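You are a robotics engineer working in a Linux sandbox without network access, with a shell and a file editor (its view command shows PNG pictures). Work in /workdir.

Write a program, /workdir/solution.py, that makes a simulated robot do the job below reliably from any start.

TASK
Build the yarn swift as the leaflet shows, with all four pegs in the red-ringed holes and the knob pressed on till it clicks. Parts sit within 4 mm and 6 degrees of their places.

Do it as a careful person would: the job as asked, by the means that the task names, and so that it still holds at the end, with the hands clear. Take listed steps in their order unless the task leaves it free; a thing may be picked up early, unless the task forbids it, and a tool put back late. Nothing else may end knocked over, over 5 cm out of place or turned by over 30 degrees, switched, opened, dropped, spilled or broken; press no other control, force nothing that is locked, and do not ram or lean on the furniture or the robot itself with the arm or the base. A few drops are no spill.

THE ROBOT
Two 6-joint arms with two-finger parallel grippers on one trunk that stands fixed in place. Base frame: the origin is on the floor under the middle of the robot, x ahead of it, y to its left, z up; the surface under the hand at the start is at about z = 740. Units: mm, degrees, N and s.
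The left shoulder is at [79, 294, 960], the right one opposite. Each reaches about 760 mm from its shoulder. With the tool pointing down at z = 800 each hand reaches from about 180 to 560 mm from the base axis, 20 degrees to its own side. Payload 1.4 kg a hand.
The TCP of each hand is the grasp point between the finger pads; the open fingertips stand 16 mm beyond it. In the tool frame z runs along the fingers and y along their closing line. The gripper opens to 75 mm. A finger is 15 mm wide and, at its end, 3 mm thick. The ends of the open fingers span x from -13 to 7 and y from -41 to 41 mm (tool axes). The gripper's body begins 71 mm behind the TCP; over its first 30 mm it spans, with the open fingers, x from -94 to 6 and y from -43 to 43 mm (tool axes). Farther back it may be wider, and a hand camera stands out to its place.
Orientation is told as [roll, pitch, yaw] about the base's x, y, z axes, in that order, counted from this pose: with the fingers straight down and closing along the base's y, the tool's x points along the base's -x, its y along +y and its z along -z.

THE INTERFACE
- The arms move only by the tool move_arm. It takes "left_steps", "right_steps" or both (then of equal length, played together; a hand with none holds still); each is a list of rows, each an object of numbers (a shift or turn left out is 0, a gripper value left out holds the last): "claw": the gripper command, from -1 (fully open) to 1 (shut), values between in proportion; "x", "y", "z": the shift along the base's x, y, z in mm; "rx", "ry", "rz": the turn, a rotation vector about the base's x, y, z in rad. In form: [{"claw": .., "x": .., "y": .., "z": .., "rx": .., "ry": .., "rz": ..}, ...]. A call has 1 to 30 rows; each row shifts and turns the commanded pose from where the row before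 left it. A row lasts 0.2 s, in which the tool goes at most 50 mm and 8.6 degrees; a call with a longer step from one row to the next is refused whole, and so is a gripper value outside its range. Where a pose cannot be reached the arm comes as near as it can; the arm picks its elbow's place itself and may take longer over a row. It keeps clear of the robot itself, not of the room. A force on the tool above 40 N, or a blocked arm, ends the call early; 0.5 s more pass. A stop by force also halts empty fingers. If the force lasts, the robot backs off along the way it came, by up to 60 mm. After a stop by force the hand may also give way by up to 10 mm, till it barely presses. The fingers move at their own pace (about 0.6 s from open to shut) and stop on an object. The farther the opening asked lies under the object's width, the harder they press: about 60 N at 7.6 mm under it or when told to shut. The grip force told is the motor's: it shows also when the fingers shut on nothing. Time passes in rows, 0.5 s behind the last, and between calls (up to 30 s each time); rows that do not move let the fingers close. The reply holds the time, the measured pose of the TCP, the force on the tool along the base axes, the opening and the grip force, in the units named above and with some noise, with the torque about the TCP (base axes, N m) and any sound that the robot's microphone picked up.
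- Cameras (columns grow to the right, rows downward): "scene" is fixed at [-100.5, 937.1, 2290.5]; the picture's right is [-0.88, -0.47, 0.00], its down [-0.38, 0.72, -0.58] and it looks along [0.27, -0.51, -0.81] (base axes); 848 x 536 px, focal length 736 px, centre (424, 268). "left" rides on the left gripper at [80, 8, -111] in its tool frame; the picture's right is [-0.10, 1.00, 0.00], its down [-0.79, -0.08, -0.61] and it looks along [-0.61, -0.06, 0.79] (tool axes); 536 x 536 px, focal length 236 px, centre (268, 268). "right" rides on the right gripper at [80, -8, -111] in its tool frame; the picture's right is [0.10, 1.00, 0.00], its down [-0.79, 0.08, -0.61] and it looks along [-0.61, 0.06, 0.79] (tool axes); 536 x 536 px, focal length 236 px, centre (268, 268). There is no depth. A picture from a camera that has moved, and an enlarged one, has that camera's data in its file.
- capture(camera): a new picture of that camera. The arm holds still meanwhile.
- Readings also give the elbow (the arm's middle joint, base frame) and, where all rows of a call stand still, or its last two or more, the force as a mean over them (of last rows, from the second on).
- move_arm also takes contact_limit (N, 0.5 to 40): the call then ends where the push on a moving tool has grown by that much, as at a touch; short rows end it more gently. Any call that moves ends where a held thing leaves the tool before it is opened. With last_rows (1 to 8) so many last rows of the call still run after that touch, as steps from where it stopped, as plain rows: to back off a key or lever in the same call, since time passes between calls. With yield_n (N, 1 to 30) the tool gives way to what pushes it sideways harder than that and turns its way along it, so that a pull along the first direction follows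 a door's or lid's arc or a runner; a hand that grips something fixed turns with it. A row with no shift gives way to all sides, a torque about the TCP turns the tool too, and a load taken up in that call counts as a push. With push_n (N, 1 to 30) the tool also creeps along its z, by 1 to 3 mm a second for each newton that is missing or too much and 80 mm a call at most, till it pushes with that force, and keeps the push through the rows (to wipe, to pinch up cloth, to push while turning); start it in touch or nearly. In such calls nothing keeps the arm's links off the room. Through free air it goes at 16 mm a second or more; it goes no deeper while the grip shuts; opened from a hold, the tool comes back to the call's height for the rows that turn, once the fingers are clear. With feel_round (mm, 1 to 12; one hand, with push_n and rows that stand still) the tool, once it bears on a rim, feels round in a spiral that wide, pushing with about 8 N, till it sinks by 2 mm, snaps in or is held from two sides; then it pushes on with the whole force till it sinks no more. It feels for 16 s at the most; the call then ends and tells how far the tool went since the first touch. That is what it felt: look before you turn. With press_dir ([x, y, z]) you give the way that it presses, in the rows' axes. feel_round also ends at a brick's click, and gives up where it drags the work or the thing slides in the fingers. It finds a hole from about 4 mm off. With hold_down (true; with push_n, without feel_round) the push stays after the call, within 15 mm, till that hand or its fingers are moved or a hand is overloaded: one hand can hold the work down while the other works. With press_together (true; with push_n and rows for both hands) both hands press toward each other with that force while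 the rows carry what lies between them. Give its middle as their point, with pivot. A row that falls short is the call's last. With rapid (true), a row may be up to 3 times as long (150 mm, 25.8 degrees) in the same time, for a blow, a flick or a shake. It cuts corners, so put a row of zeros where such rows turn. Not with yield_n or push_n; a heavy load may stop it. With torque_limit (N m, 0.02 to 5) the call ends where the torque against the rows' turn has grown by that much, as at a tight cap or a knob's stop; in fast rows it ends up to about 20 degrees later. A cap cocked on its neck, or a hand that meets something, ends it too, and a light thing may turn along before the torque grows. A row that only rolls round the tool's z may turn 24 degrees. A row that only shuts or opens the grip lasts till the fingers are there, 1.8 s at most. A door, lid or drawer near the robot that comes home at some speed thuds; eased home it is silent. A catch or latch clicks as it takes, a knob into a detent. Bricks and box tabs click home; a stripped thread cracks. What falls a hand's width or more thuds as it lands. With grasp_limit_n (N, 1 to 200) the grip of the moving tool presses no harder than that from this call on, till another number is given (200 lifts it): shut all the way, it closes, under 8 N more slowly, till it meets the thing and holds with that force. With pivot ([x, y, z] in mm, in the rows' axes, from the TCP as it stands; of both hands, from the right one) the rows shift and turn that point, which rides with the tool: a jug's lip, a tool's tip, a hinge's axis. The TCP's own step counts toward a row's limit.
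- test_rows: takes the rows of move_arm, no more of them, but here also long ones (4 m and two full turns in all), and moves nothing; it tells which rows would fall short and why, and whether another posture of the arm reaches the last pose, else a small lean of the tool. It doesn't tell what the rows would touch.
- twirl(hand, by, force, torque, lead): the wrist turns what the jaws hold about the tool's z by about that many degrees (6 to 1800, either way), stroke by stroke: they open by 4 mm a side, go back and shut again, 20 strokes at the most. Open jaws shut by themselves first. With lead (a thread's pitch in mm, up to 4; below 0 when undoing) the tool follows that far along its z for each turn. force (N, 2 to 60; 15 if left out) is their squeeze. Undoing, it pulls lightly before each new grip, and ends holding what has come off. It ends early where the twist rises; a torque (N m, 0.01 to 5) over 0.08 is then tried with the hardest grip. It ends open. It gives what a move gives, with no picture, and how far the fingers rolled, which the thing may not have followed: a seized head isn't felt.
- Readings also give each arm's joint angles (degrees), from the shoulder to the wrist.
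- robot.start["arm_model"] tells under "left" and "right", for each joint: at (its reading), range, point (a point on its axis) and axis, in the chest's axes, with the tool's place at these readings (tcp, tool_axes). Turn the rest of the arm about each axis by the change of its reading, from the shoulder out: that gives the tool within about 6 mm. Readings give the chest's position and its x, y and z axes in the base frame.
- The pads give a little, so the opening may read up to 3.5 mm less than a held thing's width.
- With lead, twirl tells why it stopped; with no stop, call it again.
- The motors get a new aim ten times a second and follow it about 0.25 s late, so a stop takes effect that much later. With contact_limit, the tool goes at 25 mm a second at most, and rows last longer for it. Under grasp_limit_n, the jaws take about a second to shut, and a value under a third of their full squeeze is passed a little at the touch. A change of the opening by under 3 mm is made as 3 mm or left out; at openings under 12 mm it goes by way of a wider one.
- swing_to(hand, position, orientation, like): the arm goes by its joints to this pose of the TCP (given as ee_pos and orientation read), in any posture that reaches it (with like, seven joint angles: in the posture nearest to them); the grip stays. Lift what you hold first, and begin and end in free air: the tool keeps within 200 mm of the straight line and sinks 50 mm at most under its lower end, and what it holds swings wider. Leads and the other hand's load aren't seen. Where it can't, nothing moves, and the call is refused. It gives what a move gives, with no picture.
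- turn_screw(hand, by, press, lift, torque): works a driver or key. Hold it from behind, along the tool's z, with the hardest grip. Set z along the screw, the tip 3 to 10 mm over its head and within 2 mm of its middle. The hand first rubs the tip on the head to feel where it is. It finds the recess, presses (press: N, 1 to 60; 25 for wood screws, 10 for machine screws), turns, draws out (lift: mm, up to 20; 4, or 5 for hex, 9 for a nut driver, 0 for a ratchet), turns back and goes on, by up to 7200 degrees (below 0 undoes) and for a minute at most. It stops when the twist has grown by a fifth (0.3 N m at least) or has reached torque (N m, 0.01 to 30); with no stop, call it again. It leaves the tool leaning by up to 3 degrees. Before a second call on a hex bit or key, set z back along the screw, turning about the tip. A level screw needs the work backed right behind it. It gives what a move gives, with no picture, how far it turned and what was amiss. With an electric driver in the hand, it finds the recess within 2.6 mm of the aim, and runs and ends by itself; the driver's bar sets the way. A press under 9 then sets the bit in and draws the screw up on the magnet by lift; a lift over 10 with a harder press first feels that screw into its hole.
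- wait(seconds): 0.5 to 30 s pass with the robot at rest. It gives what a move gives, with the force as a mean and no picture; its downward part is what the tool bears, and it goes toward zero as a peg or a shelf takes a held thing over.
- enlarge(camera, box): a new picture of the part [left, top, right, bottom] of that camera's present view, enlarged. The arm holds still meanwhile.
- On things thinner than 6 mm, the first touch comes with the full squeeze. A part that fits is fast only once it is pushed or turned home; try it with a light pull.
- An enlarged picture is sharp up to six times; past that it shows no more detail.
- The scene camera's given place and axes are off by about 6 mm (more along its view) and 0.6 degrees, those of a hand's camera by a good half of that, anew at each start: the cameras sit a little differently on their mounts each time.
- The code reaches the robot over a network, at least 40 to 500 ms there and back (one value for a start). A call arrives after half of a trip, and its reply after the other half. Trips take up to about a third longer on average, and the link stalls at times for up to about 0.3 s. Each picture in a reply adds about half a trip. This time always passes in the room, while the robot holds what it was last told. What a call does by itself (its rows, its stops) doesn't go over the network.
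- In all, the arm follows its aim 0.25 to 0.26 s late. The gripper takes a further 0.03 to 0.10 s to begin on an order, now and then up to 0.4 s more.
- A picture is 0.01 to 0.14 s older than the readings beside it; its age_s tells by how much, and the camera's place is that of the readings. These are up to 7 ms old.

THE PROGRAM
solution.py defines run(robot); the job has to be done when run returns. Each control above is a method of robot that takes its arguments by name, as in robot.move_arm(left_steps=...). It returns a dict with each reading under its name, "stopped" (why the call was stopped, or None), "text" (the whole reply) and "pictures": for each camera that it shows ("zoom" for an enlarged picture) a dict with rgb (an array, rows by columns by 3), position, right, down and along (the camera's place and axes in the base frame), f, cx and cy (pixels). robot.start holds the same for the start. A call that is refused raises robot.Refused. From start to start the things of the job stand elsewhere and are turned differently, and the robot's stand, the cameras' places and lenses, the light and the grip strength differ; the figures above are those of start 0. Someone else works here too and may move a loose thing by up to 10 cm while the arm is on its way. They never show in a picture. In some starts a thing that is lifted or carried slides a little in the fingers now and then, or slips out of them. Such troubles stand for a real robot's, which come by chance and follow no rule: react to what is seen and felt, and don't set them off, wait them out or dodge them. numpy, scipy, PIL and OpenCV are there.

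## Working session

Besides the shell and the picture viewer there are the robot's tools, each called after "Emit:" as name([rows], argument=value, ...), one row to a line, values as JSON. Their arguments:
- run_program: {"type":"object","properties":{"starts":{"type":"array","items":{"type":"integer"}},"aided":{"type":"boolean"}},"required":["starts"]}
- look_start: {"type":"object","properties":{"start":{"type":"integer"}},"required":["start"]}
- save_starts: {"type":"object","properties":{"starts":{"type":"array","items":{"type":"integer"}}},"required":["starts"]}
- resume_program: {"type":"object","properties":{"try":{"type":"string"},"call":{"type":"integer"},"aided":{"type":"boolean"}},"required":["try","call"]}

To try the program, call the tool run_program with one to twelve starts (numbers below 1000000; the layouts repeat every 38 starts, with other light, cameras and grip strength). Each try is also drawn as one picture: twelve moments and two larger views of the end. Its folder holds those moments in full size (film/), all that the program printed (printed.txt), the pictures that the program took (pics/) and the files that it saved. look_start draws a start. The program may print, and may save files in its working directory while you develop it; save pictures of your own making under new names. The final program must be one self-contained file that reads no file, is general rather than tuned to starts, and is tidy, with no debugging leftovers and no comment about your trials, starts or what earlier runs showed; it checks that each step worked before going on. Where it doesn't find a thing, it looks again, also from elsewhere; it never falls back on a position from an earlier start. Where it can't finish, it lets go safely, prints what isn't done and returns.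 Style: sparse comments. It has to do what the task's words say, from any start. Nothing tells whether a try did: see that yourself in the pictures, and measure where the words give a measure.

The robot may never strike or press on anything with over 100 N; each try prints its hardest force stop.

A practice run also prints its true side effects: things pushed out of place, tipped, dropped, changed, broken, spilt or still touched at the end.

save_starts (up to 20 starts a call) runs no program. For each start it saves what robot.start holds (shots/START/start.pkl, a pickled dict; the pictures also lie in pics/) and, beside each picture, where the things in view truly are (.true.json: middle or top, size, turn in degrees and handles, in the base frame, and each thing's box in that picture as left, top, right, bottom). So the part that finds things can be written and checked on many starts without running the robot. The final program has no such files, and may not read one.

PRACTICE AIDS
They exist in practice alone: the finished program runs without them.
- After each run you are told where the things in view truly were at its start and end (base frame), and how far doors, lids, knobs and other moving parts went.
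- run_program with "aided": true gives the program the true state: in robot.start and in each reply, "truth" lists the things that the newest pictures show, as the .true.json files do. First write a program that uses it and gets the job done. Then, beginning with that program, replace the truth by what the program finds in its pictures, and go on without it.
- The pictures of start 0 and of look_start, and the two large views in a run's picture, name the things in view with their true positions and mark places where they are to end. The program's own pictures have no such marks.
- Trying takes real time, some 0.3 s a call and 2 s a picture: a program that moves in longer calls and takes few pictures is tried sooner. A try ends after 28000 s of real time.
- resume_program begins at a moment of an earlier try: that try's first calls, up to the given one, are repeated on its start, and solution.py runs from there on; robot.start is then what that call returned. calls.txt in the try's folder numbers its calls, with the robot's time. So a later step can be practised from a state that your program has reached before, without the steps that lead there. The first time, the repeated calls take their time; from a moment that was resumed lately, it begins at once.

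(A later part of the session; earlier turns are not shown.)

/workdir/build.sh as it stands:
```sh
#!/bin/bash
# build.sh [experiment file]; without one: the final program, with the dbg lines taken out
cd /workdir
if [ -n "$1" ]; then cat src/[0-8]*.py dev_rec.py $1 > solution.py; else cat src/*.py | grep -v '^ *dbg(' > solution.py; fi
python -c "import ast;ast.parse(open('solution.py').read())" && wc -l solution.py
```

Emit:
run_program(starts=[176,177,178,179,180,181,182,183,184,185,186,187])

```text
start 176: the program ran to its end; ended at 689 s after 430 calls; force stops 0; side effects: none; picture: runs/044_start176/film.png
truly, at the start (base frame, mm): lower swift foot middle [420.0, -37.0, 758.0], turned 170.0 degrees; upper swift foot middle [371.0, 311.0, 758.0], turned 93.0 degrees; swift spindle middle [404.0, -387.0, 795.0], turned -90.0 degrees; swift riser middle [533.0, 170.0, 761.0], turned -87.0 degrees; bearing ring middle [464.0, 202.0, 750.0], turned 77.0 degrees; lower swift arm middle [254.0, 161.0, 755.0], turned -90.0 degrees; upper swift arm middle [258.0, -469.0, 755.0], turned 86.0 degrees; swift peg middle [404.0, -287.0, 805.0], turned -90.0 degrees; swift peg middle [404.0, -337.0, 805.0], turned -90.0 degrees; swift peg middle [404.0, -437.0, 805.0], turned -90.0 degrees; swift peg middle [404.0, -487.0, 805.0], turned -90.0 degrees; swift knob middle [513.0, 315.0, 757.0], turned -157.0 degrees; peg block middle [404.0, -387.0, 756.0], turned -90.0 degrees; blue project board middle [384.0, -77.0, 743.0], turned -90.0 degrees
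truly, at the end (base frame, mm): lower swift foot middle [398.0, -22.0, 758.0], turned 155.0 degrees; upper swift foot middle [399.0, -22.0, 758.0], turned -115.0 degrees; swift riser middle [399.0, -22.0, 785.0], turned -23.0 degrees; lower swift arm middle [398.0, -21.0, 817.0], turned 20.0 degrees; upper swift arm middle [398.0, -21.0, 817.0], turned -70.0 degrees; swift peg middle [544.0, 32.0, 865.0], turned -40.0 degrees; swift peg middle [346.0, 125.0, 865.0], turned -40.0 degrees; swift peg middle [451.0, -167.0, 865.0], turned -25.0 degrees; swift peg middle [253.0, -75.0, 865.0], turned -25.0 degrees; swift knob middle [398.0, -21.0, 840.0], turned -107.0 degrees; peg block middle [404.0, -387.0, 756.0], turned -90.0 degrees
The swift is built.
calls 431 time 689.4 cpu 100

start 177: the program ran to its end; ended at 950 s after 460 calls; force stops 0; side effects: none; picture: runs/044_start177/film.png
truly, at the start (base frame, mm): lower swift foot middle [423.0, -64.0, 758.0], turned -89.0 degrees; upper swift foot middle [357.0, 367.0, 758.0], turned -93.0 degrees; swift spindle middle [407.0, -375.0, 795.0], turned -89.0 degrees; swift riser middle [482.0, 58.0, 761.0], turned -124.0 degrees; bearing ring middle [333.0, -59.0, 750.0], turned 100.0 degrees; lower swift arm middle [252.0, 154.0, 755.0], turned -89.0 degrees; upper swift arm middle [263.0, -320.0, 755.0], turned 75.0 degrees; swift peg middle [405.0, -275.0, 805.0], turned -89.0 degrees; swift peg middle [406.0, -325.0, 805.0], turned -89.0 degrees; swift peg middle [407.0, -425.0, 805.0], turned -89.0 degrees; swift peg middle [408.0, -475.0, 805.0], turned -89.0 degrees; swift knob middle [444.0, 392.0, 757.0], turned -179.0 degrees; peg block middle [407.0, -375.0, 756.0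], turned -89.0 degrees; blue project board middle [383.0, -65.0, 743.0], turned -89.0 degrees; swift leaflet middle [715.0, -147.0, 873.0], turned -93.0 degrees
truly, at the end (base frame, mm): lower swift foot middle [400.0, -40.0, 758.0], turned -75.0 degrees; upper swift foot middle [400.0, -40.0, 758.0], turned -165.0 degrees; swift riser middle [400.0, -40.0, 785.0], turned -91.0 degrees; lower swift arm middle [400.0, -39.0, 817.0], turned -30.0 degrees; upper swift arm middle [399.0, -39.0, 817.0], turned -120.0 degrees; swift peg middle [477.0, 95.0, 865.0], turned -15.0 degrees; swift peg middle [533.0, -118.0, 865.0], turned -45.0 degrees; swift peg middle [266.0, 39.0, 865.0], turned -15.0 degrees; swift peg middle [321.0, -173.0, 865.0], turned -46.0 degrees; swift knob middle [400.0, -40.0, 840.0], turned -180.0 degrees; peg block middle [406.0, -373.0, 756.0], turned -90.0 degrees
Trouble: the right arm stopped short: stopped in row 7 (right hand): the held thing left the tool; the commanded pose is now the measured one
The swift is built.
calls 461 time 949.5 cpu 131

start 178: the program ran to its end; ended at 982 s after 491 calls; force stops 0; side effects: none; picture: runs/044_start178/film.png
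truly, at the start (base frame, mm): lower swift foot middle [454.0, 17.0, 758.0], turned -72.0 degrees; upper swift foot middle [324.0, 271.0, 758.0], turned -90.0 degrees; swift spindle middle [399.0, -349.0, 795.0], turned -90.0 degrees; swift riser middle [489.0, 418.0, 761.0], turned -165.0 degrees; bearing ring middle [399.0, 272.0, 750.0], turned 33.0 degrees; lower swift arm middle [205.0, 256.0, 755.0], turned -93.0 degrees; upper swift arm middle [261.0, -307.0, 755.0], turned -79.0 degrees; swift peg middle [399.0, -249.0, 805.0], turned -90.0 degrees; swift peg middle [399.0, -299.0, 805.0], turned -90.0 degrees; swift peg middle [399.0, -399.0, 805.0], turned -90.0 degrees; swift peg middle [399.0, -449.0, 805.0], turned -90.0 degrees; swift knob middle [523.0, 174.0, 757.0], turned -159.0 degrees; peg block middle [399.0, -349.0, 756.0], turned -90.0 degrees; blue project board middle [379.0, -39.0, 743.0], turned -90.0 degrees; swift leaflet middle [705.0, 36.0, 873.0], turned -89.0 degrees
truly, at the end (base frame, mm): lower swift foot middle [386.0, -22.0, 758.0], turned 25.0 degrees; upper swift foot middle [386.0, -22.0, 758.0], turned -65.0 degrees; swift riser middle [385.0, -22.0, 785.0], turned -95.0 degrees; lower swift arm middle [385.0, -21.0, 817.0], turned 70.0 degrees; upper swift arm middle [385.0, -21.0, 817.0], turned -19.0 degrees; swift peg middle [437.0, 125.0, 865.0], turned -20.0 degrees; swift peg middle [531.0, -71.0, 865.0], turned -34.0 degrees; swift peg middle [238.0, 29.0, 864.0], turned -49.0 degrees; swift peg middle [333.0, -167.0, 865.0], turned -50.0 degrees; swift knob middle [385.0, -21.0, 840.0], turned 166.0 degrees; peg block middle [399.0, -349.0, 756.0], turned -90.0 degrees
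Trouble: the ring is not where it was
The swift is built.
calls 492 time 982.1 cpu 126

start 179: the program ran to its end; ended at 715 s after 421 calls; force stops 0; side effects: none; picture: runs/044_start179/film.png
truly, at the start (base frame, mm): lower swift foot middle [553.0, 56.0, 758.0], turned -178.0 degrees; upper swift foot middle [426.0, 340.0, 758.0], turned -90.0 degrees; swift spindle middle [501.0, -280.0, 795.0], turned -90.0 degrees; swift riser middle [619.0, 299.0, 761.0], turned 114.0 degrees; bearing ring middle [604.0, 417.0, 750.0], turned 106.0 degrees; lower swift arm middle [351.0, 268.0, 755.0], turned -90.0 degrees; upper swift arm middle [385.0, -237.0, 755.0], turned 86.0 degrees; swift peg middle [501.0, -180.0, 805.0], turned -90.0 degrees; swift peg middle [501.0, -230.0, 805.0], turned -90.0 degrees; swift peg middle [501.0, -330.0, 805.0], turned -90.0 degrees; swift peg middle [501.0, -380.0, 805.0], turned -90.0 degrees; swift knob middle [418.0, 120.0, 757.0], turned -147.0 degrees; blue project board middle [481.0, 30.0, 743.0], turned -90.0 degrees; peg block middle [501.0, -280.0, 756.0], turned -90.0 degrees
truly, at the end (base frame, mm): lower swift foot middle [399.0, -39.0, 758.0], turned 150.0 degrees; upper swift foot middle [399.0, -39.0, 758.0], turned -120.0 degrees; swift riser middle [400.0, -39.0, 785.0], turned 97.0 degrees; lower swift arm middle [401.0, -40.0, 817.0], turned 15.0 degrees; upper swift arm middle [401.0, -40.0, 817.0], turned 105.0 degrees; swift peg middle [550.0, 0.0, 865.0], turned -30.0 degrees; swift peg middle [362.0, 111.0, 865.0], turned -46.0 degrees; swift peg middle [440.0, -190.0, 864.0], turned -135.0 degrees; swift peg middle [251.0, -80.0, 865.0], turned -74.0 degrees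; swift knob middle [400.0, -39.0, 840.0], turned -57.0 degrees; peg block middle [501.0, -280.0, 756.0], turned -90.0 degrees
The swift is built.
calls 422 time 714.6 cpu 104

start 180: the program ran to its end; ended at 692 s after 397 calls; force stops 0; side effects: none; picture: runs/044_start180/film.png
truly, at the start (base frame, mm): lower swift foot middle [480.0, -101.0, 758.0], turned 125.0 degrees; upper swift foot middle [548.0, 149.0, 758.0], turned 11.0 degrees; swift spindle middle [499.0, -387.0, 795.0], turned -90.0 degrees; swift riser middle [614.0, 242.0, 761.0], turned 170.0 degrees; bearing ring middle [525.0, 52.0, 750.0], turned 35.0 degrees; lower swift arm middle [352.0, 162.0, 755.0], turned -90.0 degrees; upper swift arm middle [373.0, -470.0, 755.0], turned -77.0 degrees; swift peg middle [500.0, -287.0, 805.0], turned -90.0 degrees; swift peg middle [499.0, -337.0, 805.0], turned -90.0 degrees; swift peg middle [499.0, -437.0, 805.0], turned -90.0 degrees; swift peg middle [498.0, -487.0, 805.0], turned -90.0 degrees; swift knob middle [406.0, 58.0, 757.0], turned -143.0 degrees; peg block middle [499.0, -387.0, 756.0], turned -90.0 degrees; blue project board middle [481.0, -77.0, 743.0], turned -90.0 degrees
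truly, at the end (base frame, mm): lower swift foot middle [411.0, -101.0, 758.0], turned -175.0 degrees; upper swift foot middle [411.0, -101.0, 758.0], turned 95.0 degrees; swift riser middle [411.0, -100.0, 785.0], turned 159.0 degrees; lower swift arm middle [412.0, -100.0, 817.0], turned -131.0 degrees; upper swift arm middle [412.0, -100.0, 817.0], turned -41.0 degrees; swift peg middle [514.0, 16.0, 865.0], turned -41.0 degrees; swift peg middle [529.0, -202.0, 864.0], turned -41.0 degrees; swift peg middle [295.0, 0.0, 865.0], turned -71.0 degrees; swift peg middle [309.0, -217.0, 865.0], turned -116.0 degrees; swift knob middle [411.0, -101.0, 840.0], turned -168.0 degrees; peg block middle [500.0, -387.0, 756.0], turned -89.0 degrees
The swift is built.
calls 398 time 692.4 cpu 100

start 181: the program ran to its end; ended at 830 s after 470 calls; force stops 0; side effects: none; picture: runs/044_start181/film.png
truly, at the start (base frame, mm): lower swift foot middle [526.0, -203.0, 758.0], turned 94.0 degrees; upper swift foot middle [524.0, 255.0, 758.0], turned -7.0 degrees; swift spindle middle [458.0, -316.0, 795.0], turned -90.0 degrees; swift riser middle [525.0, 352.0, 761.0], turned -13.0 degrees; bearing ring middle [469.0, 81.0, 750.0], turned -164.0 degrees; lower swift arm middle [289.0, 205.0, 755.0], turned -80.0 degrees; upper swift arm middle [345.0, -408.0, 755.0], turned -104.0 degrees; swift peg middle [457.0, -216.0, 805.0], turned -90.0 degrees; swift peg middle [457.0, -266.0, 805.0], turned -90.0 degrees; swift peg middle [458.0, -366.0, 805.0], turned -90.0 degrees; swift peg middle [459.0, -416.0, 805.0], turned -90.0 degrees; swift knob middle [417.0, -126.0, 757.0], turned 54.0 degrees; blue project board middle [435.0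, -6.0, 743.0], turned -90.0 degrees; peg block middle [458.0, -316.0, 756.0], turned -90.0 degrees
truly, at the end (base frame, mm): lower swift foot middle [400.0, -37.0, 758.0], turned -75.0 degrees; upper swift foot middle [400.0, -37.0, 758.0], turned 15.0 degrees; swift riser middle [401.0, -37.0, 785.0], turned 2.0 degrees; lower swift arm middle [401.0, -38.0, 817.0], turned -30.0 degrees; upper swift arm middle [401.0, -38.0, 817.0], turned -120.0 degrees; swift peg middle [479.0, 96.0, 865.0], turned -31.0 degrees; swift peg middle [535.0, -115.0, 865.0], turned -30.0 degrees; swift peg middle [266.0, 38.0, 865.0], turned -90.0 degrees; swift peg middle [323.0, -172.0, 865.0], turned -46.0 degrees; swift knob middle [401.0, -38.0, 840.0], turned 38.0 degrees; peg block middle [459.0, -316.0, 756.0], turned -90.0 degrees
Trouble: the right arm stopped short: stopped in row 5 (right hand): the held thing left the tool; the commanded pose is now the measured one
The swift is built.
calls 471 time 830.0 cpu 138

start 182: the program ran to its end; ended at 914 s after 460 calls; force stops 0; side effects: none; picture: runs/044_start182/film.png
truly, at the start (base frame, mm): lower swift foot middle [545.0, -183.0, 758.0], turned -88.0 degrees; upper swift foot middle [376.0, 440.0, 758.0], turned -90.0 degrees; swift spindle middle [451.0, -180.0, 795.0], turned -90.0 degrees; swift riser middle [574.0, 280.0, 761.0], turned -65.0 degrees; bearing ring middle [432.0, 390.0, 750.0], turned 14.0 degrees; lower swift arm middle [477.0, 606.0, 755.0], turned 4.0 degrees; upper swift arm middle [301.0, -108.0, 755.0], turned -90.0 degrees; swift peg middle [451.0, -80.0, 805.0], turned -90.0 degrees; swift peg middle [451.0, -130.0, 805.0], turned -90.0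 degrees; swift peg middle [451.0, -230.0, 805.0], turned -90.0 degrees; swift peg middle [451.0, -280.0, 805.0], turned -90.0 degrees; swift knob middle [419.0, 139.0, 757.0], turned 141.0 degrees; peg block middle [451.0, -180.0, 756.0], turned -90.0 degrees; blue project board middle [431.0, 130.0, 743.0], turned -90.0 degrees
truly, at the end (base frame, mm): lower swift foot middle [442.0, 80.0, 758.0], turned -115.0 degrees; upper swift foot middle [442.0, 80.0, 758.0], turned 155.0 degrees; swift riser middle [441.0, 81.0, 785.0], turned 167.0 degrees; lower swift arm middle [440.0, 81.0, 817.0], turned -69.0 degrees; upper swift arm middle [440.0, 81.0, 817.0], turned 21.0 degrees; swift peg middle [585.0, 137.0, 865.0], turned -114.0 degrees; swift peg middle [385.0, 227.0, 865.0], turned -52.0 degrees; swift peg middle [496.0, -63.0, 865.0], turned -40.0 degrees; swift peg middle [295.0, 26.0, 865.0], turned -84.0 degrees; swift knob middle [441.0, 81.0, 840.0], turned 133.0 degrees; peg block middle [451.0, -180.0, 756.0], turned -89.0 degrees
Trouble: the lower foot is not where it was
The swift is built.
calls 461 time 913.5 cpu 137

start 183: the program ran to its end; ended at 817 s after 490 calls; force stops 0; side effects: none; picture: runs/044_start183/film.png
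truly, at the start (base frame, mm): lower swift foot middle [512.0, 101.0, 758.0], turned -114.0 degrees; upper swift foot middle [379.0, 386.0, 758.0], turned -91.0 degrees; swift spindle middle [448.0, -235.0, 795.0], turned -91.0 degrees; swift riser middle [516.0, 452.0, 761.0], turned -177.0 degrees; bearing ring middle [476.0, 352.0, 750.0], turned -164.0 degrees; lower swift arm middle [304.0, 314.0, 755.0], turned -91.0 degrees; upper swift arm middle [287.0, -227.0, 755.0], turned 81.0 degrees; swift peg middle [449.0, -135.0, 805.0], turned -91.0 degrees; swift peg middle [449.0, -185.0, 805.0], turned -91.0 degrees; swift peg middle [448.0, -285.0, 805.0], turned -91.0 degrees; swift peg middle [447.0, -335.0, 805.0], turned -91.0 degrees; swift knob middle [498.0, 545.0, 757.0], turned 123.0 degrees; peg block middle [448.0, -235.0, 756.0], turned -91.0 degrees; blue project board middle [431.0, 75.0, 743.0], turned -91.0 degrees
truly, at the end (base frame, mm): lower swift foot middle [399.0, 47.0, 758.0], turned 84.0 degrees; upper swift foot middle [399.0, 47.0, 758.0], turned -6.0 degrees; swift riser middle [399.0, 47.0, 785.0], turned 177.0 degrees; lower swift arm middle [400.0, 47.0, 817.0], turned 128.0 degrees; upper swift arm middle [401.0, 48.0, 817.0], turned 38.0 degrees; swift peg middle [522.0, 144.0, 864.0], turned -82.0 degrees; swift peg middle [496.0, -74.0, 865.0], turned -52.0 degrees; swift peg middle [304.0, 169.0, 865.0], turned -21.0 degrees; swift peg middle [279.0, -48.0, 865.0], turned -37.0 degrees; swift knob middle [400.0, 48.0, 840.0], turned 72.0 degrees; peg block middle [448.0, -235.0, 756.0], turned -91.0 degrees
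Trouble: the hand does not get round the peg 1
Trouble: the knob is not where it was
The swift is built.
calls 491 time 816.7 cpu 118

start 184: the program ran to its end; ended at 622 s after 384 calls; force stops 0; side effects: none; picture: runs/044_start184/film.png
truly, at the start (base frame, mm): lower swift foot middle [502.0, 157.0, 758.0], turned -139.0 degrees; upper swift foot middle [499.0, 309.0, 758.0], turned 4.0 degrees; swift spindle middle [455.0, -193.0, 795.0], turned -90.0 degrees; swift riser middle [437.0, 567.0, 761.0], turned 169.0 degrees; bearing ring middle [438.0, 464.0, 750.0], turned -176.0 degrees; lower swift arm middle [294.0, 421.0, 755.0], turned 91.0 degrees; upper swift arm middle [304.0, -121.0, 755.0], turned -90.0 degrees; swift peg middle [454.0, -93.0, 805.0], turned -90.0 degrees; swift peg middle [454.0, -143.0, 805.0], turned -90.0 degrees; swift peg middle [455.0, -243.0, 805.0], turned -90.0 degrees; swift peg middle [455.0, -293.0, 805.0], turned -90.0 degrees; swift knob middle [578.0, 449.0, 757.0], turned 178.0 degrees; blue project board middle [433.0, 117.0, 743.0], turned -90.0 degrees; peg block middle [455.0, -193.0, 756.0], turned -90.0 degrees
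truly, at the end (base frame, mm): lower swift foot middle [430.0, 101.0, 758.0], turned 70.0 degrees; upper swift foot middle [430.0, 101.0, 758.0], turned -20.0 degrees; swift riser middle [430.0, 102.0, 785.0], turned 111.0 degrees; lower swift arm middle [429.0, 102.0, 817.0], turned -65.0 degrees; upper swift arm middle [429.0, 102.0, 817.0], turned 26.0 degrees; swift peg middle [568.0, 170.0, 865.0], turned -64.0 degrees; swift peg middle [363.0, 241.0, 865.0], turned -50.0 degrees; swift peg middle [495.0, -38.0, 865.0], turned -35.0 degrees; swift peg middle [290.0, 34.0, 865.0], turned -94.0 degrees; swift knob middle [429.0, 102.0, 840.0], turned 52.0 degrees; peg block middle [455.0, -193.0, 756.0], turned -90.0 degrees
The swift is built.
calls 385 time 621.8 cpu 100

start 185: the program ran to its end; ended at 766 s after 437 calls; force stops 0; side effects: none; picture: runs/044_start185/film.png
truly, at the start (base frame, mm): lower swift foot middle [498.0, -16.0, 758.0], turned 77.0 degrees; upper swift foot middle [376.0, 340.0, 758.0], turned -90.0 degrees; swift spindle middle [451.0, -280.0, 795.0], turned -90.0 degrees; swift riser middle [582.0, 252.0, 761.0], turned 163.0 degrees; bearing ring middle [559.0, 376.0, 750.0], turned -55.0 degrees; lower swift arm middle [295.0, 299.0, 755.0], turned 84.0 degrees; upper swift arm middle [301.0, -208.0, 755.0], turned -90.0 degrees; swift peg middle [451.0, -180.0, 805.0], turned -90.0 degrees; swift peg middle [451.0, -230.0, 805.0], turned -90.0 degrees; swift peg middle [451.0, -330.0, 805.0], turned -90.0 degrees; swift peg middle [451.0, -380.0, 805.0], turned -90.0 degrees; swift knob middle [404.0, 45.0, 757.0], turned -44.0 degrees; peg block middle [451.0, -280.0, 756.0], turned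 -90.0 degrees; blue project board middle [431.0, 30.0, 743.0], turned -90.0 degrees
truly, at the end (base frame, mm): lower swift foot middle [398.0, -41.0, 758.0], turned 45.0 degrees; upper swift foot middle [398.0, -41.0, 758.0], turned -45.0 degrees; swift riser middle [397.0, -41.0, 785.0], turned -121.0 degrees; lower swift arm middle [397.0, -41.0, 817.0], turned -90.0 degrees; upper swift arm middle [397.0, -41.0, 817.0], turned -180.0 degrees; swift peg middle [551.0, -41.0, 865.0], turned 15.0 degrees; swift peg middle [397.0, 114.0, 865.0], turned -59.0 degrees; swift peg middle [397.0, -196.0, 865.0], turned -91.0 degrees; swift peg middle [242.0, -42.0, 865.0], turned -30.0 degrees; swift knob middle [397.0, -41.0, 840.0], turned -88.0 degrees; peg block middle [451.0, -279.0, 756.0], turned -90.0 degrees
The swift is built.
calls 438 time 766.3 cpu 123

start 186: the program ran to its end; ended at 704 s after 424 calls; force stops 0; side effects: none; picture: runs/044_start186/film.png
truly, at the start (base frame, mm): lower swift foot middle [461.0, 91.0, 758.0], turned 37.0 degrees; upper swift foot middle [391.0, 407.0, 758.0], turned -84.0 degrees; swift spindle middle [448.0, -247.0, 795.0], turned -90.0 degrees; swift riser middle [565.0, 286.0, 761.0], turned 57.0 degrees; bearing ring middle [491.0, 426.0, 750.0], turned 68.0 degrees; lower swift arm middle [300.0, 302.0, 755.0], turned -90.0 degrees; upper swift arm middle [290.0, -290.0, 755.0], turned 83.0 degrees; swift peg middle [448.0, -147.0, 805.0], turned -90.0 degrees; swift peg middle [448.0, -197.0, 805.0], turned -90.0 degrees; swift peg middle [448.0, -297.0, 805.0], turned -90.0 degrees; swift peg middle [448.0, -347.0, 805.0], turned -90.0 degrees; swift knob middle [389.0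, 220.0, 757.0], turned -178.0 degrees; blue project board middle [429.0, 63.0, 743.0], turned -90.0 degrees; peg block middle [448.0, -247.0, 756.0], turned -90.0 degrees
truly, at the end (base frame, mm): lower swift foot middle [415.0, 24.0, 758.0], turned -60.0 degrees; upper swift foot middle [415.0, 23.0, 758.0], turned -150.0 degrees; swift riser middle [415.0, 23.0, 785.0], turned 101.0 degrees; lower swift arm middle [415.0, 24.0, 817.0], turned 165.0 degrees; upper swift arm middle [415.0, 24.0, 817.0], turned 74.0 degrees; swift peg middle [456.0, 173.0, 865.0], turned -76.0 degrees; swift peg middle [564.0, -17.0, 865.0], turned -60.0 degrees; swift peg middle [265.0, 65.0, 865.0], turned -16.0 degrees; swift peg middle [373.0, -126.0, 865.0], turned -61.0 degrees; swift knob middle [415.0, 23.0, 840.0], turned 93.0 degrees; peg block middle [448.0, -247.0, 756.0], turned -91.0 degrees
Trouble: the upper foot is not where it was
The swift is built.
calls 425 time 704.1 cpu 117

start 187: the program ran to its end; ended at 656 s after 406 calls; force stops 0; side effects: none; picture: runs/044_start187/film.png
truly, at the start (base frame, mm): lower swift foot middle [480.0, 24.0, 758.0], turned 173.0 degrees; upper swift foot middle [376.0, 240.0, 758.0], turned -90.0 degrees; swift spindle middle [451.0, -380.0, 795.0], turned -90.0 degrees; swift riser middle [568.0, 230.0, 761.0], turned -153.0 degrees; bearing ring middle [494.0, 102.0, 750.0], turned 21.0 degrees; lower swift arm middle [301.0, 168.0, 755.0], turned -90.0 degrees; upper swift arm middle [272.0, -348.0, 755.0], turned -89.0 degrees; swift peg middle [451.0, -280.0, 805.0], turned -90.0 degrees; swift peg middle [451.0, -330.0, 805.0], turned -90.0 degrees; swift peg middle [451.0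, -430.0, 805.0], turned -90.0 degrees; swift peg middle [451.0, -480.0, 805.0], turned -90.0 degrees; swift knob middle [455.0, 325.0, 757.0], turned -70.0 degrees; blue project board middle [431.0, -70.0, 743.0], turned -90.0 degrees; peg block middle [451.0, -380.0, 756.0], turned -90.0 degrees
truly, at the end (base frame, mm): lower swift foot middle [415.0, -18.0, 758.0], turned 125.0 degrees; upper swift foot middle [415.0, -18.0, 758.0], turned -145.0 degrees; swift riser middle [415.0, -18.0, 785.0], turned -129.0 degrees; lower swift arm middle [415.0, -18.0, 817.0], turned 170.0 degrees; upper swift arm middle [415.0, -18.0, 817.0], turned 80.0 degrees; swift peg middle [443.0, 134.0, 865.0], turned -26.0 degrees; swift peg middle [568.0, -46.0, 865.0], turned -25.0 degrees; swift peg middle [263.0, 10.0, 865.0], turned -55.0 degrees; swift peg middle [387.0, -171.0, 865.0], turned -55.0 degrees; swift knob middle [415.0, -18.0, 840.0], turned -96.0 degrees; peg block middle [450.0, -380.0, 756.0], turned -90.0 degrees
The swift is built.
calls 407 time 655.6 cpu 99
```

```bash
cd /workdir; rm -rf src_044; cp -r src src_044; grep -B13 "does not get round" runs/044_start183/dbg.txt | cut -c1-140 | grep -v rest; for s in 177 181; do echo; grep -B7 "TROUBLE" runs/044_start$s/dbg.txt | grep -E "take|shut|gripped|TROUBLE" | cut -c1-150; done
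```

```text
250 built upper arm v250 sup 0.78/582 miss=[0.34 0.14 -0.14 -0.08 0.15 0.02]
250 take peg 1 hand=left cost=2.26 roll=0
255 loose peg 1 v255 sup 0.78/227 moved=[0.08 -0.41 -0.06 -0.10 -0.06 0.00]
255 over err=[2.50 1.29 71.75 0.41 0.03 0.27]
259 loose peg 1 v259 sup 0.80/439 moved=[0.01 0.02 0.02 -0.12 -0.07 -0.00]
259 at grip miss=[-2.74 1.78 -2.30 -0.18 -0.30 -0.08]
262 loose peg 1 v262 sup 0.82/421 moved=[-0.09 0.11 -0.00 0.39 0.40 0.00]
262 at grip miss=[-1.06 3.46 -1.53 -0.25 -0.87 -0.23]
265 loose peg 1 v265 sup 0.83/426 moved=[-0.00 -0.01 0.01 0.32 0.35 0.00]
265 at grip miss=[1.36 -3.12 1.51 0.07 0.09 0.34]
268 loose peg 1 v268 sup 0.83/428 moved=[-0.01 0.01 0.02 0.31 0.37 0.00]
268 at grip miss=[1.84 -4.03 2.29 0.12 0.14 0.42]
270 TROUBLE e=the hand does not get round the peg 1

235 shut opening=31.60
236 gripped v236 sup 0.76/520 moved=[-0.62 0.10 -0.03 -0.12 -0.20 0.10] grip=[34.92 0.42 12.20]
237 TROUBLE e=the right arm stopped short: stopped in row 7 (right hand): the held thing left the tool; the commanded pose is now the measured one

46 shut opening=39.40
47 gripped v47 sup 0.81/434 moved=[-0.45 -0.05 -0.10 0.08 -0.09 0.18] grip=[33.97 -0.33 19.33]
49 TROUBLE e=the right arm stopped short: stopped in row 5 (right hand): the held thing left the tool; the commanded pose is now the measured one
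```

```bash
cd /workdir && ./build.sh && python lint.py; cp solution.py final_045.py; head -24 solution.py; grep -n -i -E "dbg|open\(|pickle|truth|traceback|trial|start [0-9]|TODO" solution.py | head; echo ---; diff final_037.py solution.py | grep '^[>]' | cut -c3-
```

```text
2406 solution.py
undefined set()
long [] blank []
"""Builds the yarn swift.

The hand cameras place themselves by the board's printed grid and find the parts by colour and by their edges.
Poses are 4 x 4 matrices in the board's frame: mm from its middle, with z = 0 on its top.
"""
import contextlib
import itertools
import re

import cv2
import numpy as np
from scipy.spatial import ConvexHull
from scipy.spatial.transform import Rotation

HANDS = ('left', 'right')
BOARD_HALF = np.array([185., 480.])
BOARD_TOP = 746.  # in the base frame
DOWN = np.diag([-1., 1., -1.])
UP = np.array([0., 0., 1.])
DEG = np.pi / 180
norm = np.linalg.norm
inv = np.linalg.inv


---
    """A fit that lets the part lean on the board's edge or on another part, if that is clearly better than level."""
    top, underside = apply(best.M, UP * shape.size[2]), apply(best.M, circle(8) * shape.size / 2)
    level = best_fit([found, fit(shape, flat(*top[:2], ground(top), yaw_of(best.M)), LEVEL, views, others, 3)])
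    sunk = max((ground(underside) - underside[:, 2]).max() - 1, 0)
    return best if best.support - .05 * sunk > max(level.support + .05, .6) else level
def grips(name, places=(34, 48, 65, 85, -48, -65, -85)):
    """Tool poses in the part's frame, and what each costs; a bar is held at these places along it."""
        for x in (0,) if SHAPES[name].round else places:
        cost = (short_of(12, room) / 5) ** 2 + (short_of(22, berth(arm, T, opening)) / 2.5) ** 2
    def plan_drag(self, name, target, limit):
        """A plan and a spot for drawing a bar over the board to where it is easier to take, if one costs less."""
        here, prisms, best = self.things[name], self.prisms(self.things, name), None
        grip, own = grips(name, np.outer([1, -1], np.linspace(55, SHAPES[name].size[0] / 2 - 16, 5)).ravel())
        picks = {arm: self.pose_costs(arm, name, grip, here, self.things, False) for arm in self.free_arms()}
        for x, y, turn in itertools.product((0, 50, -50), (25, -25, 45, -45), (0, 8, -8)):
            spot = levelled(here, 0) @ flat(x, y, 0, turn)
            room = clearance(blend(here, spot, np.linspace(0, 1, 6)), part_balls(name), prisms)
            if room[1:].min() < min(room[0] - 1, 8) or outside(2 * BOARD_HALF, spot[:3, 3]) > -25:
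                continue
            for arm, (poses, pick) in picks.items():
                cost = pick + own / 3 + norm((x, y, 4 * turn)) / 50
                if cost.min() < limit:
                    cost += self.pose_costs(arm, name, grip, spot, self.things, False)[1] / 2
                onward = cost.min() < limit and self.plan(name, target, dict(self.things, **{name: spot}))
                if onward and not onward.roll and cost.min() + onward.cost < limit:
                    limit = cost.min() + onward.cost
                    best = Plan(limit, arm, poses.reshape(-1, 4, 4)[cost.argmin()]), spot
        return best

    def grasp(self, plan, name):
        arm.holds, arm.grip = name, inv(arm.tool()) @ found.M
        return arm

    def draw_out(self, name, target):
        """Drags a bar to where the fingers get round it squarely, if they do not where it lies."""
        plan = self.plan(name, target)
        limit = plan.cost + (5 if plan.roll else -6) if plan else np.inf
        drag = limit > 2 and self.plan_drag(name, target, limit)
        if drag:
            plan, spot = drag
            arm = self.grasp(plan, name)
            try:
                self.bring(arm, shifted(spot, UP), 30, free=False)
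            finally:
                self.leave(arm, 0)

    def take(self, name, target):
        if name in FEET + ARMS:
            self.draw_out(name, target)
        plan = self.plan(name, target) or self.plan(name, target, margin=0)
        if plan is None:
            raise Failed(f'no hand can take the {name}')
        arm = self.grasp(plan, name)
        pinch = arm.opening
    def leave(self, arm, height):
        """Lets go of a part that rests at this height, and measures where it has stayed."""
        name = arm.holds
        self.let_go(arm)
        self.things[name] = levelled(self.things[name], height)
        self.update_loose(name, [self.look_at(arm, name)])

        goal = spot @ self.facing(arm, spot)
        self.leave(arm, goal[2, 3])
```

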